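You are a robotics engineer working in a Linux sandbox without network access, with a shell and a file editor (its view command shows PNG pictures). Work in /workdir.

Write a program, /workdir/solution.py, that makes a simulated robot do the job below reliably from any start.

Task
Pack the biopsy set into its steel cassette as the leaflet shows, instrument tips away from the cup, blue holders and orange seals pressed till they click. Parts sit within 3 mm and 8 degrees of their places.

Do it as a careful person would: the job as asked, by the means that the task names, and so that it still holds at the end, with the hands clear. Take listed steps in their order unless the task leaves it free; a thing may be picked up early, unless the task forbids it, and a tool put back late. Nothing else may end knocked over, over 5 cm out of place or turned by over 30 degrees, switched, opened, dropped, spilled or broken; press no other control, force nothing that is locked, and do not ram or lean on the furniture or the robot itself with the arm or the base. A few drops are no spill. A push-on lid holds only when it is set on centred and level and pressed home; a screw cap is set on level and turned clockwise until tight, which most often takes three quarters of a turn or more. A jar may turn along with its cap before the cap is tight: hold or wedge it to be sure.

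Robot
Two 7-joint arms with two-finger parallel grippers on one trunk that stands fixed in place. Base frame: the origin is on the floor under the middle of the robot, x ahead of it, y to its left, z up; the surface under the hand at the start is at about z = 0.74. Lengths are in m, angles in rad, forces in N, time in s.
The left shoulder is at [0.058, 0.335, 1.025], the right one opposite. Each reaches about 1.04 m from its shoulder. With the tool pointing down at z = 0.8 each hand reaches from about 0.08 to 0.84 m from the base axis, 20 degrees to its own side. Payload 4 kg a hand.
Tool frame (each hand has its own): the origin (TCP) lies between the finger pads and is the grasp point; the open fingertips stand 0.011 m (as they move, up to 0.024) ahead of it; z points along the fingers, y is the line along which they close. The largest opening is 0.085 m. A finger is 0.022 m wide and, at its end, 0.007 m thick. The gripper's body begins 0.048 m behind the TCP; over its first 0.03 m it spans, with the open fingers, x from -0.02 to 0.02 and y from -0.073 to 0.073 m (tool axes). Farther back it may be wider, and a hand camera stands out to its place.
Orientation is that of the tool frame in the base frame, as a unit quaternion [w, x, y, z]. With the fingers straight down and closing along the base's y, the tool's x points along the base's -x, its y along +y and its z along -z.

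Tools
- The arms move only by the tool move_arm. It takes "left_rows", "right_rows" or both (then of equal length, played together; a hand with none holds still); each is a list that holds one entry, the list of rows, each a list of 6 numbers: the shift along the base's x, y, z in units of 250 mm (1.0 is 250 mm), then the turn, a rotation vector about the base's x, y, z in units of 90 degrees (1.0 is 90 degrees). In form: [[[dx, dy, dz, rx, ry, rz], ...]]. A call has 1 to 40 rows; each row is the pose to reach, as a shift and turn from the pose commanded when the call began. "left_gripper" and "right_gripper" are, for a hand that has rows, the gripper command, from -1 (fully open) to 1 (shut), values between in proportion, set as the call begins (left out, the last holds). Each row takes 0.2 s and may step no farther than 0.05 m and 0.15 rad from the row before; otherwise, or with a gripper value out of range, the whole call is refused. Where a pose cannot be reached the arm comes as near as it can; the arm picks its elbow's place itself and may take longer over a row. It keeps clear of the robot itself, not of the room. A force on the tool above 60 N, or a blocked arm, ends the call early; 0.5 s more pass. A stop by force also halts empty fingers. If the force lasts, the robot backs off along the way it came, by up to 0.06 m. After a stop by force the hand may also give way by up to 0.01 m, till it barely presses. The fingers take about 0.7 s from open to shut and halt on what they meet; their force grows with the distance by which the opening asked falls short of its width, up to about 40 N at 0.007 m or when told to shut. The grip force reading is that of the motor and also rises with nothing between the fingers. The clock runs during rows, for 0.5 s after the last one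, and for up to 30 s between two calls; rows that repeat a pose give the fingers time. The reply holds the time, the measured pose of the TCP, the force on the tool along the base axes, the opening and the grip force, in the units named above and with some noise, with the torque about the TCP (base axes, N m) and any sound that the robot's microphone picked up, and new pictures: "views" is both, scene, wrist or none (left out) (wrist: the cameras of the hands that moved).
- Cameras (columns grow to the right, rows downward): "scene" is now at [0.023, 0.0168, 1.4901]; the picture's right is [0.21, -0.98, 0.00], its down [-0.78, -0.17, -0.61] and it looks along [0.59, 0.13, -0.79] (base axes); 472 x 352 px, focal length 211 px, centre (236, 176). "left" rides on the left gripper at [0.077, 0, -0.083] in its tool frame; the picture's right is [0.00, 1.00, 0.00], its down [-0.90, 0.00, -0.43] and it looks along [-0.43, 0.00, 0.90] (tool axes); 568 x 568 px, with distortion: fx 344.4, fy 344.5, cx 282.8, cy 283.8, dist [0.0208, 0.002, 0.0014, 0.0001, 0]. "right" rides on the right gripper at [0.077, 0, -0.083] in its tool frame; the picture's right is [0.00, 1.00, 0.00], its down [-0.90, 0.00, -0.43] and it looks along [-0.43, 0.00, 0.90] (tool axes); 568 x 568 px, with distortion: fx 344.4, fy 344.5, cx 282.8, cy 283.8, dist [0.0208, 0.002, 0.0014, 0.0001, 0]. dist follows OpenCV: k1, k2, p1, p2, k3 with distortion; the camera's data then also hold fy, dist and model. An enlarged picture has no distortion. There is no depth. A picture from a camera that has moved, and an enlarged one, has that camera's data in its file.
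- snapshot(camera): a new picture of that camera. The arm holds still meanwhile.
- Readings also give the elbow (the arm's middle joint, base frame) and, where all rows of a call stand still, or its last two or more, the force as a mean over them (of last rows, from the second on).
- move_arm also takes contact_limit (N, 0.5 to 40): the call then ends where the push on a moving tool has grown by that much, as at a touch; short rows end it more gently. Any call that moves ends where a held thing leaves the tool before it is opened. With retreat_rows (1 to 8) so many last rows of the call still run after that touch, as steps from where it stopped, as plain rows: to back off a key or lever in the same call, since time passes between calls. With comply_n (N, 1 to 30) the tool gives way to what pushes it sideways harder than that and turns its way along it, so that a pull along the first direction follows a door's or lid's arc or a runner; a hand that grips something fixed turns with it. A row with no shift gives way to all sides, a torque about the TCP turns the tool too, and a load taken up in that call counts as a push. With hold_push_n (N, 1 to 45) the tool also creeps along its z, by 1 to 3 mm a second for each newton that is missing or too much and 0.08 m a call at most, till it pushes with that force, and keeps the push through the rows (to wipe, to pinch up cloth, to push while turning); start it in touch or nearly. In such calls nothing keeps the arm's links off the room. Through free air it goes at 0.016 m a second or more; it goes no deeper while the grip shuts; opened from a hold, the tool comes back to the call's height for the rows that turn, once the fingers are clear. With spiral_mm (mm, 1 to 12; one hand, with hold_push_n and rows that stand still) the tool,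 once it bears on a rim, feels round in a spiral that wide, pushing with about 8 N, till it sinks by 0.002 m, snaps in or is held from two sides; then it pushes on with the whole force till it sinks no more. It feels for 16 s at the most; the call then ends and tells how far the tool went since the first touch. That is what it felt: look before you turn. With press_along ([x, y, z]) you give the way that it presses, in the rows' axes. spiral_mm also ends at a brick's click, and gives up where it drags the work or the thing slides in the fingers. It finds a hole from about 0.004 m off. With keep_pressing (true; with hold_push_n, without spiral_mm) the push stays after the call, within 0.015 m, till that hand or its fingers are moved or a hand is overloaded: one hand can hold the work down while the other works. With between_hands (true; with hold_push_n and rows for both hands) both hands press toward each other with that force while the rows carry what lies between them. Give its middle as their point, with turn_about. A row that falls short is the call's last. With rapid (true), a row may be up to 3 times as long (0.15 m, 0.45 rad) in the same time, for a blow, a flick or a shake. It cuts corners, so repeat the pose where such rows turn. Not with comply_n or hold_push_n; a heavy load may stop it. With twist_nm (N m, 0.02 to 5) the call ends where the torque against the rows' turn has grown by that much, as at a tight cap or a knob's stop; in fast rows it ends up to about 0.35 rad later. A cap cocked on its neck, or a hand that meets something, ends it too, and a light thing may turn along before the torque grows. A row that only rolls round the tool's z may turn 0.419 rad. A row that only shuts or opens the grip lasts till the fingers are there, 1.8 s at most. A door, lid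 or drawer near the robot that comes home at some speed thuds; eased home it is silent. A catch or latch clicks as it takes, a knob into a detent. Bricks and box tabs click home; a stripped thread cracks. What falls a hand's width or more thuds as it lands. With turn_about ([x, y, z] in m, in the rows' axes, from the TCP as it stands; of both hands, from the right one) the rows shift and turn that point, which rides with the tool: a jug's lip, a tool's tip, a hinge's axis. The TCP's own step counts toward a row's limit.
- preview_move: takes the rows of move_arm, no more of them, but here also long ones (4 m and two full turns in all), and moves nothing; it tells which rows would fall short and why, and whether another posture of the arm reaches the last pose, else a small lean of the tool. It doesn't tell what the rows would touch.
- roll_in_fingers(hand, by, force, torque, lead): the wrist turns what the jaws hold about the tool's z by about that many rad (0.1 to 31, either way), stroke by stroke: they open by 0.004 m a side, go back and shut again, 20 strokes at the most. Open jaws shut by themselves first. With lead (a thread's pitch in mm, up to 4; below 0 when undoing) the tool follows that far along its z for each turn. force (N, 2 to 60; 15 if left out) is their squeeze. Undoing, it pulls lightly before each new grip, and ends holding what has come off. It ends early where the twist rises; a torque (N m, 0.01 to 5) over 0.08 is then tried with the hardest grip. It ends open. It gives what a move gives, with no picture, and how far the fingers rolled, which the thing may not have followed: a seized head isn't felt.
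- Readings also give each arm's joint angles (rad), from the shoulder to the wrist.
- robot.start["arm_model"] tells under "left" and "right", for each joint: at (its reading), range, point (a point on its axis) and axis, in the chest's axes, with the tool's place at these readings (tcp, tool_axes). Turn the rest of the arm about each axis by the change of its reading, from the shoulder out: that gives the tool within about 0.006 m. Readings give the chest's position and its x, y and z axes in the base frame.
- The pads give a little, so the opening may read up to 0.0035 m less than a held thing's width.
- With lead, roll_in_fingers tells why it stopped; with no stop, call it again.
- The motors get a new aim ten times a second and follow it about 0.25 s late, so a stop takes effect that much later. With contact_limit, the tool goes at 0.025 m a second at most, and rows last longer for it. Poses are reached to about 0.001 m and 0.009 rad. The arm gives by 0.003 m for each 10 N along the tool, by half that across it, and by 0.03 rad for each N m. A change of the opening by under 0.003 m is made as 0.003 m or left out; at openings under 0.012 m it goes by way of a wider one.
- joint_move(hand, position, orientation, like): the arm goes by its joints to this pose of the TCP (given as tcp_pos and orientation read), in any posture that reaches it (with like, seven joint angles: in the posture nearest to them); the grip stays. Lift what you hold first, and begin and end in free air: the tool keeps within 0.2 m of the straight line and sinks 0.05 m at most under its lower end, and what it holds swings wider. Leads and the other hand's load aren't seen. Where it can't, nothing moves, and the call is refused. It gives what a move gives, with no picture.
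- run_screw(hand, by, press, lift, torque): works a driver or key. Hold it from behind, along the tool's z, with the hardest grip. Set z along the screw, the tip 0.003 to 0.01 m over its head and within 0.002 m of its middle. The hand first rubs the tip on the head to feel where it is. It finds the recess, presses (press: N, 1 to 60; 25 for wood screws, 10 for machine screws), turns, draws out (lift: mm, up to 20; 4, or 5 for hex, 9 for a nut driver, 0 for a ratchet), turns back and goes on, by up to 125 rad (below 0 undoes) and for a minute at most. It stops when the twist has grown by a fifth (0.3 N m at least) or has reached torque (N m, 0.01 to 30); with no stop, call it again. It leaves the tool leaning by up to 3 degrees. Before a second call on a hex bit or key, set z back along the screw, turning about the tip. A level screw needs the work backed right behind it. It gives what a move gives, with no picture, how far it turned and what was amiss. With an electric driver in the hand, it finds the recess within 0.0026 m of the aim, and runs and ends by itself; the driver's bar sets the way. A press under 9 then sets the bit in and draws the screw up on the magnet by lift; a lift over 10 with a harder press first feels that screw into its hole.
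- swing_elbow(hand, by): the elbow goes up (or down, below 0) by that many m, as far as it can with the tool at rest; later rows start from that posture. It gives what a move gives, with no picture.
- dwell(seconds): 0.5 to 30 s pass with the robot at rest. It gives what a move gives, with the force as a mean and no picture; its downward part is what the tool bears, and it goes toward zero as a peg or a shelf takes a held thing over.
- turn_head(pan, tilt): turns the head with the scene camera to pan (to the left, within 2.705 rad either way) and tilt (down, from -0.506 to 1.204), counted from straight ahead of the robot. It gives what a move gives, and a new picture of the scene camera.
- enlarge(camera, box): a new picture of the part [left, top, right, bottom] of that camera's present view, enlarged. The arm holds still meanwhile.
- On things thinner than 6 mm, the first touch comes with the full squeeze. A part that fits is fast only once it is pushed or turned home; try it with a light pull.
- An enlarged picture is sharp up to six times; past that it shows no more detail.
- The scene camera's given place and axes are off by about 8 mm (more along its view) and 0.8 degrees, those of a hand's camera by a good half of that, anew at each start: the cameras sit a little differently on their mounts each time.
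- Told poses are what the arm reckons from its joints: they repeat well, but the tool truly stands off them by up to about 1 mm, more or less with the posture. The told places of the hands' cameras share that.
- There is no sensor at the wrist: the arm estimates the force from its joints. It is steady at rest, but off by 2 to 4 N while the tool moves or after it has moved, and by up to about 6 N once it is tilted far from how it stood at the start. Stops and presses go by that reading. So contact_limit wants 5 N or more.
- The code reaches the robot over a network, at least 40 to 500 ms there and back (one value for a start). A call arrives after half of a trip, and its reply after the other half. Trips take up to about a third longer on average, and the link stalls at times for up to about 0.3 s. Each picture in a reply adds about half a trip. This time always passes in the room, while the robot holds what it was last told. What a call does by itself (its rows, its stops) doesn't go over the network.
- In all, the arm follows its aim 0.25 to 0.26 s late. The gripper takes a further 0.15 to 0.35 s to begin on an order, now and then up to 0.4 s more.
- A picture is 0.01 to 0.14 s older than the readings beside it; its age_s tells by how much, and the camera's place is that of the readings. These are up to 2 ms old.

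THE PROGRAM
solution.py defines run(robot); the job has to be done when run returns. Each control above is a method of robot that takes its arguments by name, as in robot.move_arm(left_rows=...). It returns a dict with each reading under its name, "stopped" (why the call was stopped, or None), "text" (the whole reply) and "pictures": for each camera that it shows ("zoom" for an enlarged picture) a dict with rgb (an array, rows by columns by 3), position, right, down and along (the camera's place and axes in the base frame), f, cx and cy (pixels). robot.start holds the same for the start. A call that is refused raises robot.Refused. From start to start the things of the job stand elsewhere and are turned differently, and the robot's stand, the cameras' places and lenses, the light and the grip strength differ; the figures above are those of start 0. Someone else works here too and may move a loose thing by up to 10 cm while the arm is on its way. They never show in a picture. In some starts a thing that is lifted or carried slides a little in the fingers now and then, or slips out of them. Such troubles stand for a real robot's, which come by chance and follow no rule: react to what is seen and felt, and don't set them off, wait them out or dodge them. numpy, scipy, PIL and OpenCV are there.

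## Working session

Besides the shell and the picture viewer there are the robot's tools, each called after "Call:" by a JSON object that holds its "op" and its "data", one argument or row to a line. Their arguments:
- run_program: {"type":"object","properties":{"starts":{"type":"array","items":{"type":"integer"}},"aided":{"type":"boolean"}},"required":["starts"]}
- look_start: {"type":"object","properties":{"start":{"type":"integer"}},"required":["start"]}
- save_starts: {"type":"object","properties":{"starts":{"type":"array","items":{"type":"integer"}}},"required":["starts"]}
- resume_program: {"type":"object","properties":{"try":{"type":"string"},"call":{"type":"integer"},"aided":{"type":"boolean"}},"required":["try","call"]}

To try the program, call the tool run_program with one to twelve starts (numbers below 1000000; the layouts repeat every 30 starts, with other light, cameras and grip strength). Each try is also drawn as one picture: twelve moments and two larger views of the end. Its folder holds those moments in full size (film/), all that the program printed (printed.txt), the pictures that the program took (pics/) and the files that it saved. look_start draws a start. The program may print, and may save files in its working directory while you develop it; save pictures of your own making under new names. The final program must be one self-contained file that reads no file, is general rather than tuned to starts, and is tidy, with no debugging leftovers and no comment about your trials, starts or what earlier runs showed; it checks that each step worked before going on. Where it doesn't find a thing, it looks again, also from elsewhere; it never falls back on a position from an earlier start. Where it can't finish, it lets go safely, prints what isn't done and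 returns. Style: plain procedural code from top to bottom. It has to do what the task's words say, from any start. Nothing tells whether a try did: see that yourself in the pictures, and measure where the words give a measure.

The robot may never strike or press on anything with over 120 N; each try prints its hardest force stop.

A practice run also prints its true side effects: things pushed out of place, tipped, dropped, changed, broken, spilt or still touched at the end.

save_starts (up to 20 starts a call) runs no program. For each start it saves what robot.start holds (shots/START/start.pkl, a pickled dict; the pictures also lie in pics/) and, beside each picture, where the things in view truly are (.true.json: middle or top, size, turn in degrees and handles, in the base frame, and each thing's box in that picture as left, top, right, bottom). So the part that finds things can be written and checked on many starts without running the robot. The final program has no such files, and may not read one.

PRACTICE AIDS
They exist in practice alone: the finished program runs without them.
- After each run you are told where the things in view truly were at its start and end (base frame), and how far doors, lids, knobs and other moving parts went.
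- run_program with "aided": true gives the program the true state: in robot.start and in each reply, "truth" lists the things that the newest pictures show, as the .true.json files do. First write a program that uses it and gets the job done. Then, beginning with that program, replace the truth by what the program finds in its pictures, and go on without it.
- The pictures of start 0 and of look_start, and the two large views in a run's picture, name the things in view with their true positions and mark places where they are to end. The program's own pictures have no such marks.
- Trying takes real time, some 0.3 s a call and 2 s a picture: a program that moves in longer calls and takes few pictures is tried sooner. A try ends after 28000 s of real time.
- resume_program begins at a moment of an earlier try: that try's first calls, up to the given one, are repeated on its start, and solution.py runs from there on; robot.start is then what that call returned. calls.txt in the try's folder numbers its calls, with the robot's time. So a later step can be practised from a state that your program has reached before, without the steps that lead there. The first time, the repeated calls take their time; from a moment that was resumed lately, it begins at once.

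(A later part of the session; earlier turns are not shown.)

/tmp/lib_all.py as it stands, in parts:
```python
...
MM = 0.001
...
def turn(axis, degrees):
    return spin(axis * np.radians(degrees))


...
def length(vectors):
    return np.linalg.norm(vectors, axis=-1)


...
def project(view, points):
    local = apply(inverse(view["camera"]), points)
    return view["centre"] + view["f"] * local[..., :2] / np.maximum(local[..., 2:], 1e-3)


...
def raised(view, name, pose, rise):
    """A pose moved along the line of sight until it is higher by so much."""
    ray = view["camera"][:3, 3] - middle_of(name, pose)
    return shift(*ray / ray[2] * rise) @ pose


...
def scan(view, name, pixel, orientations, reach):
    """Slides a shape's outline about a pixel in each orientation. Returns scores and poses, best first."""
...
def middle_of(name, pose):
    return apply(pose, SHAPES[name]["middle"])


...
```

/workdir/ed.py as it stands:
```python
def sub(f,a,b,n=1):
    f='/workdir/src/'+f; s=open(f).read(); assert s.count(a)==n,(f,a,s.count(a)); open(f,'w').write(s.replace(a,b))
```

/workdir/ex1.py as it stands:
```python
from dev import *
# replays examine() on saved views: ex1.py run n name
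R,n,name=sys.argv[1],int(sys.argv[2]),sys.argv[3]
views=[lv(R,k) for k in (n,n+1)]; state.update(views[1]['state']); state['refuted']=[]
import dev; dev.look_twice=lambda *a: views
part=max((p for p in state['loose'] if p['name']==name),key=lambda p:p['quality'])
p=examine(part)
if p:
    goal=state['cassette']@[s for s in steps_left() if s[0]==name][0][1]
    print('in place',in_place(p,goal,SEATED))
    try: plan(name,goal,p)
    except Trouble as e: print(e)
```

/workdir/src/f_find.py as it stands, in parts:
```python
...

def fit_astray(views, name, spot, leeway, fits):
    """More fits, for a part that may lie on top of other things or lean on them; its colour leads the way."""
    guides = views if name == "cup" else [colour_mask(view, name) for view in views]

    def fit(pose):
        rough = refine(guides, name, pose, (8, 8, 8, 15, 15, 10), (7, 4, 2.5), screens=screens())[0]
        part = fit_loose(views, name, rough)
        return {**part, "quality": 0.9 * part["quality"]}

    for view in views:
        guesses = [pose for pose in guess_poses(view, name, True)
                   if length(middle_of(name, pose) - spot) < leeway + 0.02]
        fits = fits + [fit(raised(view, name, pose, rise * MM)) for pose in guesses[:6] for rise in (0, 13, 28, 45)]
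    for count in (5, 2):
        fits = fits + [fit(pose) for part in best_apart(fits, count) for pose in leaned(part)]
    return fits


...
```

```bash
cd /workdir && cat > e.py <<'EOF'
from ed import sub
sub('f_find.py','''def fit_astray(''','''def guess_by_outline(view, name, spot, leeway):
    """Tilted poses round a spot for a part whose colour does not stand out, the likeliest first."""
    orientations = [turn(Z, yaw) @ turn(Y, tilt) for tilt in (20, 45, 70, 90) for yaw in range(0, 360, 30)]
    guesses = [scan(view, name, project(view, spot + [x, y, 0]), orientations, 0.025)[0]
               for x, y in itertools.product(np.arange(0.025 - leeway, leeway, 0.05), repeat=2)]
    return [pose for _, pose in sorted(guesses, key=lambda guess: -guess[0])]


def fit_astray(''')
sub('f_find.py','''                   if length(middle_of(name, pose) - spot) < leeway + 0.02]
        fits = fits + [fit(raised(view, name, pose, rise * MM)) for pose in guesses[:6] for rise in (0, 13, 28, 45)]
''','''                   if length(middle_of(name, pose) - spot) < leeway + 0.02][:6]
        if name == "cup":
            guesses += guess_by_outline(view, name, spot, leeway)[:4]
        fits = fits + [fit(raised(view, name, pose, rise * MM)) for pose in guesses for rise in (0, 13, 28, 45)]
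''')
EOF
python3 e.py; time python3 ex1.py 032_start163 117 cup | grep -v 'stock\|cassette' | cut -c1-260; python3 ex1.py 030_start138 132 cup | grep -v 'stock\|cassette' | cut -c1-260;  python3 ex1.py 032_start161 77 'purple gauge' | grep -v 'stock\|cassette' | cut -c1-260; cat reg2.py; ls /tmp/reg_*; ls runs | cut -c1-3 | uniq -c | tr '\n' ' '; df -h /workdir | tail -1
```

```text
examine cup 0.42/0 0.47/1 [764.9, -126.0, 746.6] [-9.7, -31.3, 6.7] TRUE est-true [54.6, 27.8, -36.6] yaw -10.0 tilt 48 (est 32.7)
settled [764.9, -126.0, 749.8] [-9.7, -31.3, 6.7] TRUE est-true [54.6, 27.8, -33.4] yaw -10.0 tilt 48 (est 32.7)
in place False
plan cup 1.33 66 | take right g14 1.2 [754, -125, 784, -13, -5, 157] | seat right g14 0.1 [748, -124, 786, 0, -24, 0]
examine cup 0.57/0 0.57/1 [501.4, -166.1, 740.8] [-5.9, -5.4, 0.2] TRUE est-true [-1.9, -1.7, -3.3] yaw 73.0 tilt 18 (est 8.0)
settled [501.4, -166.1, 743.8] [-5.9, -5.4, 0.2] TRUE est-true [-1.9, -1.7, -0.3] yaw 73.0 tilt 18 (est 8.0)
in place False
plan cup 0.47 3 | take right g14 0.2 [501, -172, 779, 13, -15, 105] | seat right g14 0.3 [798, -27, 787, 3, -24, 15]
examine purple gauge 0.57/0 0.57/1 [588.7, 161.0, 750.9] [100.1, 38.8, -98.0] TRUE est-true [-9.5, -8.4, -3.0] yaw -134.0 tilt 68 (est 89.7)
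settled [588.2, 159.2, 755.2] [-36.0, 84.7, 36.0] TRUE est-true [0.4, 0.6, 1.2] yaw -134.0 tilt 68 (est 90.0)
in place False
plan purple gauge 4.38 261 | take left g28 2.4 [604, 176, 776, -9, -4, -134] | seat left g28 2.0 [706, 60, 790, 6, -18, -90]
# reg.py tag names run_dirs... : replays every examine() of these runs and compares with the truth
import sys,re,os
os.environ['OMP_NUM_THREADS']='1'; os.environ['OPENBLAS_NUM_THREADS']='1'
import dev
from dev import *
from multiprocessing import Pool
cv2.setNumThreads(1)
tag,names=sys.argv[1],sys.argv[2]
jobs=[]
for R in sys.argv[3:]:
    R=os.path.basename(R); last=None; seen={}
    for l in open('runs/%s/log.txt'%R):
        m=re.search(r'photo (\d+)',l)
        if m: last=int(m.group(1))
        m=re.search(r'examine ([a-z ]+) \d',l)
        if m and re.search(names,m.group(1)):
            seen[m.group(1)]=seen.get(m.group(1),0)+1
            if seen[m.group(1)]<14: jobs.append((R,last-1,m.group(1)))
class Again(Exception): pass
def job(a):
    R,n,name=a
    views=[lv(R,k) for k in (n,n+1)]; state.clear(); state.update(views[1]['state']); state['refuted']=[]
    calls=[]
    def lt(*a):
        if calls: raise Again
        calls.append(1); return views
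    dev.look_twice=lt; dev.note=lambda *a:None; dev.take_stock=lambda *a,**k:None
    c=[p for p in state['loose'] if p['name']==name]
    if not c: return a,'none'
    mid=cast(views[1],[len(views[1]['rgb'])/2]*2,0.755)[0]
    part=min(c,key=lambda p:length(middle_of(name,p['pose'])-mid))
    spot=middle_of(name,part['pose'])
    if not in_cassette(part): return a,None
    if tag=='old': dev.align_with_cassette=lambda v:None
    ts=[t for t in state['truth'] if t['name']==TRUE[name]]
    near=min([length(np.array(t['centre'])-spot) for t in ts]+[9])
    try: p=examine(part)
    except Again: p=state['loose'][0]
    return a,'near %3.0f/%3.0f '%(min(near/MM,999),part.get('leeway',.025)/MM)+('-' if not p else '%.2f %s'%(p['quality'],versus(name,p['pose'])[13:] or 'PHANTOM'))
with Pool(os.cpu_count()) as P, open('/tmp/reg_%s.txt'%tag,'w') as f:
    for a,r in P.imap(job,jobs): r and print(*a,r,file=f,flush=True)
/tmp/reg_new.txt
/tmp/reg_old.txt
      1 002       1 003       4 004       1 005       1 006       1 007       1 008       1 009       1 010       5 011       1 012       1 013       2 014       3 015       1 016       3 017       3 018       4 019      12 020       8 021      12 022      12 023      12 024       8 025      12 026       8 027      12 028       6 029       8 030       1 031      10 032 /dev/vda        252G   28G   55G  34% /
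real	0m20.777s
user	0m20.907s
sys	0m0.073s
```

```bash
cd /workdir && ls && wc -l src/* && cat src/f_find.py
```

```text
__pycache__
ask1.py
ast1.py
audit.py
ax1.py
ax2.py
ax3.py
ax4.py
bu1.py
bu2.py
bu3.py
bu4.py
bu5.py
bu6.py
build.sh
cal1.py
cal2.py
cal3.py
cal4.py
cal5.py
cam1.py
cam2.py
cas6.pkl
cb1.py
cb2.py
chk1.py
chk2.py
cup1.py
cup2.py
cup3.py
cup4.py
cup5.py
d1.py
det1.py
dev.py
e.py
ed.py
emp.py
er1.py
ev.sh
ex1.py
ex2.py
ex3.py
final_candidate.py
fit1.py
fix10.py
fl1.py
gr1.py
gr2.py
hs.py
ih.py
ih1.py
ih2.py
inj.py
leaf1.py
leaf2.py
leaf3.py
lf1.py
lf2.py
lf3.py
lf4.py
lg.sh
lib0.py
lk1.py
ls1.py
m.png
m1.png
m2.png
mc.py
meas1.py
meas2.py
meas3.py
meas4.py
meas5.py
mkresume.py
mont.py
mv.py
off.py
ov.py
ov2.py
ov3.py
ph1.py
pics
pl4.py
pl5.py
plan1.py
plan2.py
plan3.py
qd.py
rank.py
reg.py
reg2.py
runs
rv.py
sc1.py
set1.py
shots
sl1.py
sl2.py
sl3.py
sl4.py
slide1.py
sm.py
solution.py
src
src_022
src_023
src_024
src_025
src_026
src_027
src_029
st1.py
st2.py
start0
stk.py
tab.py
tab2.py
tb.sh
tr.py
tune.py
tune2.py
us1.py
vm.py
vv.py
wb.py
wr.py
   105 src/a_base.py
   143 src/b_shapes.py
   264 src/c_arm.py
   211 src/d_cam.py
   310 src/e_see.py
   187 src/f_find.py
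   193 src/g_plan.py
   137 src/h_hand.py
   214 src/i_pack.py
    86 src/t_axial.py
    36 src/t_capture.py
    84 src/t_drop.py
    72 src/t_resume.py
    64 src/z_run.py
  2106 total
# ---------------------------------------------------------------- looking for parts

LEAFLET_SLANT = turn(Y, -63.2)


def look_round(hand, dx=0.0, dy=0.0):
    """Pictures of the table on a hand's side."""
    spots = [apply(state["board"], np.array([x + dx, (y + dy) * SIDE[hand], 0]))
             for x, y in ((0.19, 0.13), (0.19, 0.4), (-0.11, 0.4), (-0.11, 0.13))]
    return [photo_from(hand, spot + [-0.06, 0, 0.38], spot, 0.21) for spot in spots]


def find_leaflet(views):
    """Fits the leaflet, which the hands have to keep clear of, by its outline and its printed frames."""
    def best_of(guesses):
        fits = [refine(views, "leaflet", guess, (15, 15, 0.5, 0.1, 0.1, 4), (10, 6, 4, 2.5)) for guess in guesses]
        return max(fits, key=lambda fit: fit[1])[0]

    rough = best_of(state["board"] @ shift(x * MM, y * MM) @ turn(Z, yaw) @ LEAFLET_SLANT
                    for x in range(190, 290, 10) for y in (-45, 0, 45) for yaw in range(-12, 13, 3))
    state["leaflet"] = best_of(rough @ shift(y=y * MM) for y in range(-120, 121, 8))
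    note("leaflet", brief(inverse(state["board"]) @ state["leaflet"] @ inverse(LEAFLET_SLANT)))  #D


def quality_at(views, name, pose):
    return refine(views, name, pose, [0.1] * 6, (1,), screens=screens())[1]


def tip_as_seen(views, name, pose):
    """Both ends of an instrument's handle look alike: turns its pose end for end if the tip fits better there."""
    flips = (UPRIGHT, INVERTED) if name in INSTRUMENTS else (UPRIGHT,)
    return pose @ max(flips, key=lambda flip: quality_at(views, name, pose @ flip))


def settle(views, part):
    """Where a fitted part is nearly level on even ground, sets it down exactly and fits it there again."""
    name, pose = part["name"], part["pose"]
    if KIND[name] not in ("block", "bar", "lid") and abs(pose[2, 2]) < 0.7:
        pose = pose @ turn(Z, heading(pose[2]) - heading(LYING[2]))
    for rest, _ in RESTS[KIND[name]]:
        up, wanted = pose[2, :3], rest[2, :3] * [1, np.sign(pose[2, 1] + 1e-9), 1]
        level = stood(name, placed_at(pose, 0) @ spin(np.cross(wanted, up)), middle_of(name, pose))
        tilt, above = angle_between(up, wanted), (middle_of(name, pose) - middle_of(name, level))[2]
        if tilt < 7 and -8 * MM < above < 6 * MM:
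            level, quality = refine(views, name, level, (3, 3, 0.2, 0.1, 0.1, 2), screens=screens())
            if (tilt < 2.5 and above < 1.5 * MM) or quality > 0.85 * quality_at(views, name, pose):
                return {**part, "pose": level}
    sunk = [ground_at(corner) - corner[2] for corner in apply(pose, SHAPES[name]["corners"])]
    return {**part, "pose": shift(z=max([depth for depth in sunk if depth < 3.5 * MM] + [0])) @ pose}


def look_twice(hand, pose, spot, halves):
    """Two pictures of a spot, from points that lie diagonally across the part that stands there in a pose."""
    ahead = unit((spot - shoulder(hand)) * [1, 1, 0])
    by_leaflet = apply(inverse(state["board"]), spot)[0] > 0.15
    eye = spot + (0.3 * Z - 0.05 * ahead if by_leaflet else 0.22 * Z - 0.02 * ahead)
    yaw = heading(max(pose[:3, :3].T, key=lambda axis: length(axis[:2])))
    across = min((turn(Z, yaw + angle)[:3, 0] for angle in (45, 135)), key=lambda way: abs(way @ ahead))
    return [photo_from(hand, eye + 0.075 * side * across, spot, half) for side, half in zip((-1, 1), halves)]


def align_with_cassette(views):
    """Places the cassette, and the cameras of two views against each other, by the holes in its floor."""
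    seen_as = []
    for view in views:
        sight_cassette(view)
        seen_as.append(state["cassette"])
    views[0]["camera"] = seen_as[1] @ inverse(seen_as[0]) @ views[0]["camera"]


def leaned(part):
    """A part's pose, leaned in several ways about its middle."""
    middle = shift(*middle_of(part["name"], part["pose"]))
    yaw = heading(max(part["pose"][:3, :3].T[::-1], key=lambda axis: length(axis[:2])))
    return [middle @ turn(turn(Z, yaw + way)[:3, 0], angle) @ inverse(middle) @ part["pose"]
            for way in (0, 90, 180, 270) for angle in (16, 34)]


def best_apart(fits, count):
    """The best fits, without those that merely repeat a better one."""
    kept = []
    for fit in sorted(fits, key=lambda fit: -fit["quality"]):
        if all(length((fit["pose"] - k["pose"])[:3, 3]) > 6 * MM for k in kept):
            kept.append(fit)
    return kept[:count]


def colour_mask(view, name):
    """The view with a part's colour bright and all else dark."""
    mask = np.float32(np.minimum(2 * likeness(view["rgb"], SHAPES[name]["colour"]), 1))
    return {**view, "rgb": np.dstack([200 * mask] * 3)}


def guess_by_outline(view, name, spot, leeway):
    """Tilted poses round a spot for a part whose colour does not stand out, the likeliest first."""
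    orientations = [turn(Z, yaw) @ turn(Y, tilt) for tilt in (20, 45, 70, 90) for yaw in range(0, 360, 30)]
    guesses = [scan(view, name, project(view, spot + [x, y, 0]), orientations, 0.025)[0]
               for x, y in itertools.product(np.arange(0.025 - leeway, leeway, 0.05), repeat=2)]
    return [pose for _, pose in sorted(guesses, key=lambda guess: -guess[0])]


def fit_astray(views, name, spot, leeway, fits):
    """More fits, for a part that may lie on top of other things or lean on them; its colour leads the way."""
    guides = views if name == "cup" else [colour_mask(view, name) for view in views]

    def fit(pose):
        rough = refine(guides, name, pose, (8, 8, 8, 15, 15, 10), (7, 4, 2.5), screens=screens())[0]
        part = fit_loose(views, name, rough)
        return {**part, "quality": 0.9 * part["quality"]}

    for view in views:
        guesses = [pose for pose in guess_poses(view, name, True)
                   if length(middle_of(name, pose) - spot) < leeway + 0.02][:6]
        if name == "cup":
            guesses += guess_by_outline(view, name, spot, leeway)[:4]
        fits = fits + [fit(raised(view, name, pose, rise * MM)) for pose in guesses for rise in (0, 13, 28, 45)]
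    for count in (5, 2):
        fits = fits + [fit(pose) for part in best_apart(fits, count) for pose in leaned(part)]
    return fits


def shows_bore(view, pose):
    """Whether the end of a seal that is closed in this pose is dark in the middle."""
    end = rectify(view, view["rgb"][..., 0], pose @ shift(z=17 * MM), 6 * MM, MM)
    return end[4:9, 4:9].mean() < 0.8 * np.median([end[0, 6], end[12, 6], end[6, 0], end[6, 12]])


def examine(part):
    """Looks at a part's place from two sides. Returns the part with its exact pose, or None if it is not there."""
    name, spot, leeway = part["name"], middle_of(part["name"], part["pose"]), part.get("leeway", 0.025)
    halves = np.maximum((0.13, 0.045 + leeway), 0.6 * SHAPES[name]["size"])
    views = look_twice(nearer_hand(spot), part["pose"], spot, halves)
    if in_cassette(part):
        align_with_cassette(views)
    solids = obstacles(fixtures() + packed_things())

    def best_of(fits):
        credible = [fit for fit in fits if possible(name, fit["pose"], solids) and not is_refuted(fit)]
        return max(credible, key=lambda fit: (fit["quality"] > POOR_FIT, fit["quality"] - 0.1 * in_cassette(fit)),
                   default={**part, "quality": 0})

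    guesses = [part["pose"]] + [guess["pose"] for view in views for guess in detect(view, name, astray=True)]
    guesses += [state["cassette"] @ place for wanted, place in steps_left() if wanted == name]
    fits = [fit_loose(views, name, shift(z=rise) @ guess) for guess in guesses for rise in (0, 7 * MM)
            if length(middle_of(name, guess) - spot) < leeway]
    best = best_of(fits)
    plain = best["quality"]  #D
    if best["quality"] < GOOD_FIT:
        best = best_of(fit_astray(views, name, spot, leeway, fits))
    note("examine", name, "%.2f/0 %.2f/1" % (plain, best["quality"]), brief(best["pose"]), versus(name, best["pose"]))  #D
    if best["quality"] < POOR_FIT:
        refute(part)
        take_stock(views[0])
        return None
    forget(part)
    if name == "seal" and best["pose"][2, 2] > 0.7 and all(shows_bore(view, best["pose"]) for view in views):
        best["pose"] = best["pose"] @ shift(z=17 * MM) @ INVERTED
    best = settle(views, {**best, "pose": tip_as_seen(views, name, best["pose"])})
    note("settled", brief(best["pose"]), versus(name, best["pose"]))  #D
    remember([{**best, "quality": 2, "examined": True}])
    take_stock(views[0], but=name)
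    found = state["loose"][0]
    found["quality"] = best["quality"]
    return found if length(middle_of(name, best["pose"]) - spot) < 0.04 else examine(found)


def locate(name):
    """Finds a loose part: where it was last seen, else round that place, else all over the table."""
    for offsets in ((0, 0), (0.05, -0.13), (-0.03, 0.13)):
        for attempt in range(4):
            part = max((part for part in state["loose"] if part["name"] == name), default=None,
                       key=lambda part: part["quality"] + in_cassette(part))
            found = part and examine(part)
            if found:
                return found
            if part and attempt == 0:
                spot = middle_of(name, part["pose"])
                take_stock(photo_from(nearer_hand(spot), spot + [-0.06, 0, 0.36], spot, 0.18), astray=name)
        for hand in HANDS:
            for view in look_round(hand, *offsets):
                take_stock(view, astray=name)
    doubted, state["refuted"] = state["refuted"], []
    state["loose"] = [part for part in state["loose"] if part["name"] != name]
    remember([part for part in doubted if part["name"] == name and part.get("examined")])
    raise Trouble("it is nowhere to be seen")
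```

```bash
cd /workdir && cat d1.py ex1.py build.sh reg.py; ls runs | tail -40
```

```text
from dev import *
import dev
R,n,name='032_start163',117,'cup'
views=[lv(R,k) for k in (n,n+1)]; state.update(views[1]['state']); state['refuted']=[]
align_with_cassette(views)
t=[t for t in state['truth'] if t['name']==TRUE[name]][0]; c=np.array(t['centre']); print(t)
best=max((fit_loose(views,name,shift(*c)@turn(Z,y)@turn(X,48)@shift(z=-0.014)) for y in range(0,360,15)),key=lambda p:p['quality'])
print('true fit',best['quality'],best['pose'][:3,2],versus(name,best['pose']),possible(name,best['pose'],obstacles(fixtures()+packed_things())))
for v in views:
    print(project(v,c),np.round(coloured_spots(v,name)).tolist())
    for p in guess_poses(v,name,True)[:12]: print('   ',np.round(project(v,middle_of(name,p))),p[:3,2])
    r=scan(v,name,project(v,c),[turn(Z,y)@turn(Y,a) for a in (0,22,45,67,90) for y in range(0,360,20)],0.012)
    print([(round(s,2),p[:3,2]) for s,p in r[:4]])
from dev import *
# replays examine() on saved views: ex1.py run n name
R,n,name=sys.argv[1],int(sys.argv[2]),sys.argv[3]
views=[lv(R,k) for k in (n,n+1)]; state.update(views[1]['state']); state['refuted']=[]
import dev; dev.look_twice=lambda *a: views
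part=max((p for p in state['loose'] if p['name']==name),key=lambda p:p['quality'])
p=examine(part)
if p:
    goal=state['cassette']@[s for s in steps_left() if s[0]==name][0][1]
    print('in place',in_place(p,goal,SEATED))
    try: plan(name,goal,p)
    except Trouble as e: print(e)
#!/bin/bash
cd /workdir
if [ "$1" = "-f" ]; then cat src/[a-s]_*.py src/z_run.py | grep -v '#D$' > solution.py
else cat src/[a-s]_*.py src/${1:-z_run.py} > solution.py; fi
python3 -m py_compile solution.py && wc -l solution.py
# reg.py tag names run_dirs... : replays every examine() of these runs and compares with the truth
import sys,re,os
os.environ['OMP_NUM_THREADS']='1'; os.environ['OPENBLAS_NUM_THREADS']='1'
import dev
from dev import *
from multiprocessing import Pool
cv2.setNumThreads(1)
tag,names=sys.argv[1],sys.argv[2]
jobs=[]
for R in sys.argv[3:]:
    R=os.path.basename(R); last=None; seen={}
    for l in open('runs/%s/log.txt'%R):
        m=re.search(r'photo (\d+)',l)
        if m: last=int(m.group(1))
        m=re.search(r'examine ([a-z ]+) \d',l)
        if m and re.search(names,m.group(1)):
            seen[m.group(1)]=seen.get(m.group(1),0)+1
            if seen[m.group(1)]<14: jobs.append((R,last-1,m.group(1)))
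class Again(Exception): pass
def job(a):
    R,n,name=a
    views=[lv(R,k) for k in (n,n+1)]; state.clear(); state.update(views[1]['state']); state['refuted']=[]
    calls=[]
    def lt(*a):
        if calls: raise Again
        calls.append(1); return views
    dev.look_twice=lt; dev.note=lambda *a:None; dev.take_stock=lambda *a,**k:None
    c=[p for p in state['loose'] if p['name']==name]
    if not c: return a,'none'
    mid=cast(views[1],[len(views[1]['rgb'])/2]*2,0.755)[0]
    part=min(c,key=lambda p:length(middle_of(name,p['pose'])-mid))
    spot=middle_of(name,part['pose'])
    ts=[t for t in state['truth'] if t['name']==TRUE[name]]
    near=min([length(np.array(t['centre'])-spot) for t in ts]+[9])
    try: p=examine(part)
    except Again: p=state['loose'][0]
    return a,'near %3.0f/%3.0f '%(min(near/MM,999),part.get('leeway',.025)/MM)+('-' if not p else '%.2f %s'%(p['quality'],versus(name,p['pose'])[13:] or 'PHANTOM'))
with Pool(os.cpu_count()) as P, open('/tmp/reg_%s.txt'%tag,'w') as f:
    for a,r in P.imap(job,jobs): print(*a,r,file=f,flush=True)
027_start122
027_start123
027_start124
028_start125
028_start126
028_start127
028_start128
028_start129
028_start130
028_start131
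028_start132
028_start133
028_start134
028_start135
028_start136
029_start133
029_start137
029_start138
029_start139
029_start150
029_start151
030_start133
030_start137
030_start138
030_start152
030_start153
030_start154
030_start155
030_start156
031_start154
032_start157
032_start158
032_start159
032_start160
032_start161
032_start162
032_start163
032_start164
032_start165
032_start166
```

```bash
cd /workdir && cat src/e_see.py; time python3 d1.py
```

```text
# ---------------------------------------------------------------- finding things in pictures

# The quality of a fit is the share of a shape's edges that the pictures show.
POOR_FIT, FAIR_FIT, GOOD_FIT = 0.42, 0.48, 0.6


def hidden(points, eye, things):
    """Which points these things keep from the eye's sight."""
    covered = np.zeros(len(points), bool)
    for name, pose in things:
        local = apply(inverse(pose), points)
        sight = apply(inverse(pose), eye) - local
        for piece in SHAPES[name]["solids"]:
            normals, offsets = piece["planes"][:, :3].T, piece["planes"][:, 3]
            rate = sight @ normals + 1e-12
            crossing = -(local @ normals + offsets + 0.15 * MM) / rate
            covered |= np.where(rate > 0, crossing, 1).min(axis=1) > np.where(rate < 0, crossing, 0).max(axis=1)
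    return covered


def in_sight(view, points, things):
    pixels = project(view, points)
    seen = ((pixels > 4) & (pixels < len(view["rgb"]) - 5)).all(axis=1)
    seen[seen] = ~hidden(points[seen], view["camera"][:3, 3], [*things, *fingers(view["tool"], view["width"])])
    return seen


def outline(view, name, pose):
    """The points of a shape's outline and creases that a view shows, and the edges' directions there."""
    points, directions, n1, n2 = SHAPES[name]["edges"].transpose(1, 0, 2)
    sight = apply(inverse(pose), view["camera"][:3, 3]) - points
    faces = (n1 * sight).sum(axis=1) > 0, (n2 * sight).sum(axis=1) > 0
    shown = (faces[0] != faces[1]) | (faces[0] & ((n1 * n2).sum(axis=1) < 0.5))
    points, directions = apply(pose, points[shown]), directions[shown] @ pose[:3, :3].T
    shown = ~hidden(points, view["camera"][:3, 3], [(name, pose)])
    return points[shown], directions[shown]


def edge_offsets(view, pixels, normals, reach):
    """How far along its normal each pixel's edge lies, within `reach` pixels, and how distinct it is."""
    stride = max(reach / 6, 0.5)
    steps = np.arange(-9, 10) * stride
    image = cv2.GaussianBlur(view["rgb"], (0, 0), max(0.6, 0.7 * stride))
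    along = np.c_[-normals[:, 1], normals[:, 0]] * stride
    profile = sum(cv2.remap(image, np.float32((pixels + k * along)[:, None] + steps[:, None] * normals[:, None]),
                            None, cv2.INTER_LINEAR, borderMode=cv2.BORDER_REPLICATE) for k in (-2, 0, 2)) / 3
    slope = length(profile[:, 2:] - profile[:, :-2]) / (length(profile.mean(axis=1))[:, None] + 40)
    before, at, after = slope[:, :-2], slope[:, 1:-1], slope[:, 2:]
    peaks = np.where((at >= before) & (at > after), at, 0)
    best = (peaks / (peaks + 0.08) * np.exp(-(steps[2:-2] / stride / 7) ** 2)).argmax(axis=1)
    before, at, after, peak = (a[np.arange(len(best)), best] for a in (before, at, after, peaks))
    offsets = steps[2:-2][best] + 0.5 * stride * (after - before) / np.maximum(2 * at - before - after, 1e-6)
    return np.clip(offsets, -8 * stride, 8 * stride), peak ** 2 / (peak ** 2 + 0.03 ** 2)


def refine(views, name, pose, slack, reaches=(4, 2.5, 1.5, 1), axes=np.eye(4), screens=()):
    """Draws a shape onto the edges in the views. Returns its pose and the share of its edges found.

    slack tells how far it may be off along the axes (mm) and about them (degrees).
    """
    slack = np.array(slack) * ([MM] * 3 + [np.pi / 180] * 3)
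    frame, start, total = placed_at(axes, apply(pose, SHAPES[name]["middle"])), pose, np.zeros(6)
    for reach in reaches:
        rows, missing, lever = [], 0, placed_at(axes, apply(pose, SHAPES[name]["middle"]))
        for view in views:
            points, directions = outline(view, name, pose)
            seen = in_sight(view, points, screens)
            points, directions, missing = points[seen], directions[seen], missing + np.sum(~seen)
            if len(points) < 12:
                continue
            pixels, scale = project(view, points), pixel_size(view, frame[:3, 3]) / MM
            normals = unit(project(view, points + MM * directions) - pixels) @ [[0, 1], [-1, 0]]
            offsets, weights = edge_offsets(view, pixels, normals, reach / scale)
            nudged = [apply(lever @ nudge(step) @ inverse(lever), points) for step in np.eye(6) * 1e-5]
            slopes = [((project(view, moved) - pixels) * normals).sum(axis=1) for moved in nudged]
            rows.append(np.c_[np.transpose(slopes) * 1e5 * scale * slack, offsets * scale, weights,
                              np.full(len(points), max(0.25, 0.7 * scale))])
        if not rows:
            return pose, 0.0
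        rows = np.vstack(rows)
        slopes, offsets, weights, fine = rows[:, :6], *rows[:, 6:].T
        step = np.zeros(6)
        for tolerance in (0.6 * reach, 0.4 * reach, 0.25 * reach, 0.2 * reach):
            trust = weights / (1 + ((offsets - slopes @ step) / tolerance) ** 2) ** 2 / tolerance ** 2 * 30 / len(rows)
            step = np.linalg.solve(slopes.T * trust @ slopes + np.eye(6), slopes.T * trust @ offsets - total)
        total += step
        pose = frame @ nudge(total * slack) @ inverse(frame) @ start
    return pose, np.sum(weights * np.exp(-((offsets - slopes @ step) / (2 * fine)) ** 2)) / (len(rows) + 0.25 * missing)


def refine_closely(views, name, pose, slack, **options):
    """The same; an instrument has few edges across it, so it is also tried slid along its axis."""
    slides = (0, -2, 2, -4, 4) if name in INSTRUMENTS else (0,)
    return max((refine(views, name, pose @ shift(z=slide * MM), slack, **options) for slide in slides),
               key=lambda fit: fit[1])


def likeness(rgb, colour):
    """How well pixels match a colour, from 0 to 1; shade counts for little."""
    wanted = np.log(np.float32(colour) + 10)
    excess = np.log(np.maximum(rgb, 0) + 10) - wanted
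    shade = excess.mean(axis=-1)
    hue = length(excess - shade[..., None]) / (0.07 + 0.3 * length(wanted - wanted.mean()))
    return np.exp(-hue ** 2 - (shade / 0.6) ** 2)


def colour_match(view, name, pose):
    """How well the coloured solid of a part agrees with the picture."""
    part = SHAPES[name]
    points = apply(pose, part["middle"] + 0.7 * (part["solids"][0]["edges"][:, 0] - part["middle"]))
    pixels = project(view, points[in_sight(view, points, [])]).round().astype(int)
    return likeness(view["rgb"][pixels[:, 1], pixels[:, 0]], part["colour"]).mean() if len(pixels) else 0.0


def ground_at(point, name=None):
    """The height at which a part rests there: on its stand, the cassette's rim or floor, the board or the table."""
    x, y, _ = apply(inverse(state["board"]), point) / MM
    if name in INSTRUMENTS and abs(x + 74) < 15 and abs(y - 221) < 60:
        level = 17.7
    elif name == "lid" and abs(x + 83) < 40 and abs(y) < 40:
        level = 16
    elif abs(x - 80) < 70 and abs(y) < 115:
        level = 47.5 if name == "lid" else 12
    else:
        level = 8 if abs(x) < 170 and abs(y) < 290 else 0
    return state["board"][2, 3] + level * MM


def stood(name, orientation, spot):
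    """The pose of a shape that stands on the ground with its middle over a spot."""
    middle, corners = (apply(orientation, SHAPES[name][key]) for key in ("middle", "corners"))
    return placed_at(orientation, [*(spot - middle)[:2], ground_at(spot, name) - corners[:, 2].min()])


def stood_in_line(view, name, orientation, pixel):
    """The same, with its middle on the ray through a pixel."""
    pose = stood(name, orientation, cast(view, pixel, state["board"][2, 3] + 15 * MM)[0])
    return stood(name, orientation, cast(view, pixel, apply(pose, SHAPES[name]["middle"])[2])[0])


def raised(view, name, pose, rise):
    """A pose moved along the line of sight until it is higher by so much."""
    ray = view["camera"][:3, 3] - middle_of(name, pose)
    return shift(*ray / ray[2] * rise) @ pose


def edge_field(view, plane, half, pixel):
    """The strength and direction of the edges on a plane, as two channels of the doubled angle."""
    image = np.log(cv2.GaussianBlur(rectify(view, view["rgb"], plane, half, pixel), (0, 0), 0.7) + 25)
    slope = (cv2.Sobel(image, cv2.CV_32F, 1, 0) + 1j * cv2.Sobel(image, cv2.CV_32F, 0, 1)) / 8
    field = (slope ** 2).sum(axis=2) / ((np.abs(slope) ** 2).sum(axis=2) + 0.025 ** 2)
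    return np.float32(np.dstack([field.real, field.imag]))


def scan(view, name, pixel, orientations, reach):
    """Slides a shape's outline about a pixel in each orientation. Returns scores and poses, best first."""
    level = shift(*cast(view, pixel, state["board"][2, 3] + 8 * MM)[0])
    cell = np.clip(SHAPES[name]["size"] / 110, 0.7 * MM, 2 * MM)
    radius, leeway = int((0.62 * SHAPES[name]["size"] + 16 * MM) / cell), int(reach / cell)
    field = edge_field(view, level, (radius + leeway) * cell, cell)
    results = []
    for orientation in orientations:
        points, directions = outline(view, name, stood_in_line(view, name, orientation, pixel))
        a, b = ((cast(view, project(view, p), level[2, 3]) - level[:3, 3]) / cell
                for p in (points, points + MM * directions))
        doubled = 2 * np.arctan2((b - a)[:, 1], (b - a)[:, 0])
        cells = np.clip(a[:, :2].round().astype(int) + radius, 0, 2 * radius)
        kernel = np.zeros((2 * radius + 1, 2 * radius + 1, 2), np.float32)
        np.add.at(kernel, (cells[:, 1], cells[:, 0]), -np.c_[np.cos(doubled), np.sin(doubled)] / len(points))
        _, score, _, (u, v) = cv2.minMaxLoc(cv2.matchTemplate(field, kernel, cv2.TM_CCORR))
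        spot = apply(level, np.array([u - leeway, v - leeway, 0]) * cell)
        results.append((score, stood_in_line(view, name, orientation, project(view, spot))))
    return sorted(results, key=lambda result: -result[0])


def coloured_spots(view, name):
    """The pixels at which a part's colour gathers in a patch of about its size."""
    middle = cast(view, [len(view["rgb"]) / 2] * 2, state["board"][2, 3] + 15 * MM)[0]
    scale = pixel_size(view, middle)
    small = cv2.resize(view["rgb"], None, fx=0.5, fy=0.5, interpolation=cv2.INTER_AREA)
    like = likeness(small, SHAPES[name]["colour"])
    sigma = np.ptp(SHAPES[name]["solids"][0]["corners"], axis=0).max() / 4 / (2 * scale)
    gathered = cv2.GaussianBlur(like, (0, 0), sigma) - cv2.GaussianBlur(like, (0, 0), 2.5 * sigma)
    peaks = (gathered >= cv2.dilate(gathered, np.ones((2 * int(1.5 * sigma) + 3,) * 2))) & (gathered > 0.025)
    pixels = (np.argwhere(peaks)[np.argsort(-gathered[peaks]), ::-1] * 2 + 0.5).reshape(-1, 2)
    spots = cast(view, pixels, middle[2])
    along = apply(inverse(state["board"]), spots)[:, 0]
    covers = screens() if name in GREY else [("leaflet", state["leaflet"])]
    on_table = (along > -0.215) & (along < 0.37) & in_sight(view, spots, covers)
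    return pixels[on_table][:14 if name in GREY else 6]


def middle_of(name, pose):
    return apply(pose, SHAPES[name]["middle"])


def core(name, pose):
    """Points inside the coloured solid of a part."""
    return apply(pose, 0.8 * SHAPES[name]["solids"][0]["edges"][:, 0] + 0.2 * SHAPES[name]["middle"])


def overlap(first, second):
    """Whether two things, each a name and a pose, claim the same room."""
    gap = cKDTree(core(*first)).query(core(*second))[0].min()
    return gap < 2.5 * MM or length(middle_of(*first) - middle_of(*second)) < 11 * MM


def possible(name, pose, solids):
    """Whether a part could be there: on the table, and inside no fixture and no packed part."""
    upper = core(name, pose)
    upper = upper[upper[:, 2] >= np.percentile(upper[:, 2], 75)]
    return (apply(inverse(state["board"]), middle_of(name, pose))[0] > -0.212 and gaps(upper, solids).min() > -0.5 * MM
            and not any(overlap((name, pose), thing) for thing in packed_things() if thing[0] == name))


def screens():
    return [thing for thing in fixtures() if thing[0] in ("walls", "leaflet")]


def fit_loose(views, name, pose):
    """Fits a part. A wrong colour counts against the fit, and so does a pose that other things mimic easily."""
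    tilt = 7 if name in ("bar", "block") else 4
    pose, quality = refine(views, name, pose, (5, 5, 3, tilt, tilt, 5), screens=screens())
    quality *= min(1, 0.4 + max(colour_match(view, name, pose) for view in views))
    part = {"name": name, "pose": pose, "quality": quality}
    lying_cup = name == "cup" and pose[2, 2] < 0.5 and (len(views) == 1 or in_cassette(part))
    if lying_cup or (name != "bar" and pose[2, 2] < -0.7):
        part["quality"] *= 0.8
    return part


def guess_poses(view, name, any_way_up):
    """Level poses on the ground in which a part would explain a patch of its colour, the likeliest first."""
    size = SHAPES[name]["size"]
    step, guesses = int(np.clip(0.6 / size, 3, 15)), []
    for pixel in coloured_spots(view, name):
        for rest, period in RESTS[KIND[name]][:3 if any_way_up else 1 if name == "cup" else 2]:
            orientations = [turn(Z, yaw) @ rest for yaw in range(0, period, step)]
            ranked = scan(view, name, pixel, orientations, 0.2 * size + 6 * MM)
            ranked = [r for r in ranked if r[0] > 0.55 * ranked[0][0]]
            while ranked:
                guesses.append(ranked[0])
                ranked = [r for r in ranked if angle_between(r[1][:3, 2], ranked[0][1][:3, 2]) > 65]
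    return [pose for score, pose in sorted(guesses, key=lambda guess: -guess[0])
            if score > 0.2 and colour_match(view, name, pose) > 0.15]


def detect(view, name, astray=False):
    """All that looks like this part in a view; one that has gone astray may be any way up or on top of things."""
    solids = obstacles(fixtures() + packed_things())
    rises = (0, 0.02, 0.04) if astray and name not in GREY else (0,)
    poses = [raised(view, name, pose, rise) for pose in guess_poses(view, name, astray) for rise in rises]
    found = [fit_loose([view], name, pose) for pose in poses if possible(name, pose, solids)]
    return [part for part in found if part["quality"] > 0.3 and possible(name, part["pose"], solids)]


def steps_left():
    return [step for step in STEPS if not any(np.array_equal(step[1], place) for _, place in state["packed"])]


def count_loose(name):
    """How many parts of this name are not yet packed."""
    return [step[0] for step in steps_left()].count(name)


def in_cassette(part):
    x, y, _ = np.abs(apply(inverse(state["cassette"]), middle_of(part["name"], part["pose"])))
    return x < 0.08 and y < 0.145


def is_refuted(part):
    name = part["name"]
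    return any(old["name"] == name and length(middle_of(name, old["pose"]) - middle_of(name, part["pose"])) < 10 * MM
               and part["quality"] < old["quality"] + 0.1 for old in state["refuted"])


def remember(found):
    """Keeps, of the old and the new sightings, the best that agree with the set and with each other.

    The cassette is full of edges, so a sighting in it counts for less.
    """
    kept = []
    for part in sorted(found + state["loose"], key=lambda part: 0.2 * in_cassette(part) - part["quality"]):
        name = part["name"]
        if not is_refuted(part) and [k["name"] for k in kept].count(name) < count_loose(name) and not any(
                overlap((name, part["pose"]), (k["name"], k["pose"])) for k in kept):
            kept.append(part)
    state["loose"] = kept


def forget(part):
    state["loose"] = [kept for kept in state["loose"] if kept is not part]


def refute(part):
    """Drops a sighting that proved false; only a clearly better one is believed at that spot."""
    forget(part)
    state["refuted"].append({**part, "quality": min(part["quality"], GOOD_FIT)})


def take_stock(view, but=None, astray=None):
    """Brings the list of loose parts up to date with a view; what it fails to show counts as doubtful."""
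    for part in state["loose"]:
        if part["name"] != but and in_sight(view, core(part["name"], part["pose"]), screens()).mean() > 0.8:
            part["quality"] = max(0.2, fit_loose([view], part["name"], part["pose"])["quality"])
    remember([part for name in KIND if name != but and count_loose(name)
              for part in detect(view, name, name == astray)])
    note("stock", "; ".join("%s %.2f %s" % (p["name"], p["quality"], np.round(middle_of(p["name"], p["pose"]) / MM).astype(int).tolist()) for p in state["loose"]))  #D


    cassette 67 64 [-0.03, -0.23, -0.2, -0.03]
    cassette 91 91 [-0.01, 0.16, 0.07, 0.02]
{'name': 'small steel cup', 'centre': [0.703, -0.152, 0.795], 'size': [0.036, 0.036, 0.028], 'yaw': -10.0, 'tilt': 48, 'foot_top_z': [0.769, 0.82]}
true fit 0.7266596813233672 [0.   0.75 0.66] TRUE est-true [0.9, -0.6, -0.0] yaw -10.0 tilt 48 (est 48.7) True
[253.54 382.75] [[454.0, 472.0], [530.0, 486.0], [138.0, 436.0], [296.0, 204.0], [150.0, 174.0], [290.0, 274.0], [122.0, 312.0], [456.0, 150.0], [188.0, 334.0], [426.0, 66.0], [108.0, 66.0], [208.0, 82.0]]
    [153. 183.] [-1.  0.  0.]
    [278. 210.] [-1.  0.  0.]
    [523. 507.] [-0.97 -0.26  0.  ]
    [289. 264.] [0. 1. 0.]
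    [160. 423.] [-1.  0.  0.]
    [298. 223.] [0. 1. 0.]
    [277. 250.] [ 0. -0. -1.]
    [101.  58.] [-1.  0.  0.]
    [474. 141.] [-1.  0.  0.]
    [91. 63.] [1. 0. 0.]
    [485. 147.] [1. 0. 0.]
    [283. 254.] [-0. -1.  0.]
[(0.52, array([-0.16,  0.91,  0.39])), (0.46, array([-0.86, -0.31,  0.39])), (0.41, array([0.12, 0.7 , 0.71])), (0.39, array([ 0.29, -0.24,  0.93]))]
[385.39 264.29] [[490.0, 406.0], [72.0, 256.0], [340.0, 358.0], [206.0, 304.0], [272.0, 456.0], [188.0, 484.0], [94.0, 188.0], [130.0, 136.0], [144.0, 76.0], [92.0, 516.0], [312.0, 186.0], [46.0, 356.0], [104.0, 382.0]]
    [ 85. 200.] [1. 0. 0.]
    [481. 403.] [1. 0. 0.]
    [480. 402.] [-1.  0.  0.]
    [ 78. 176.] [-1.  0.  0.]
    [ 70. 245.] [1. 0. 0.]
    [ 70. 245.] [-1.  0.  0.]
    [146. 132.] [-1.  0.  0.]
    [205. 470.] [-0. -1.  0.]
    [146. 141.] [1. 0. 0.]
    [205. 472.] [0. 1. 0.]
    [342. 173.] [ 0. -0. -1.]
    [170.  74.] [-1.  0.  0.]
[(0.67, array([-0.19,  0.32,  0.93])), (0.67, array([-0.07,  0.37,  0.93])), (0.62, array([-0.29,  0.24,  0.93])), (0.61, array([0.07, 0.37, 0.93]))]
real	0m3.886s
user	0m4.042s
sys	0m0.048s
```

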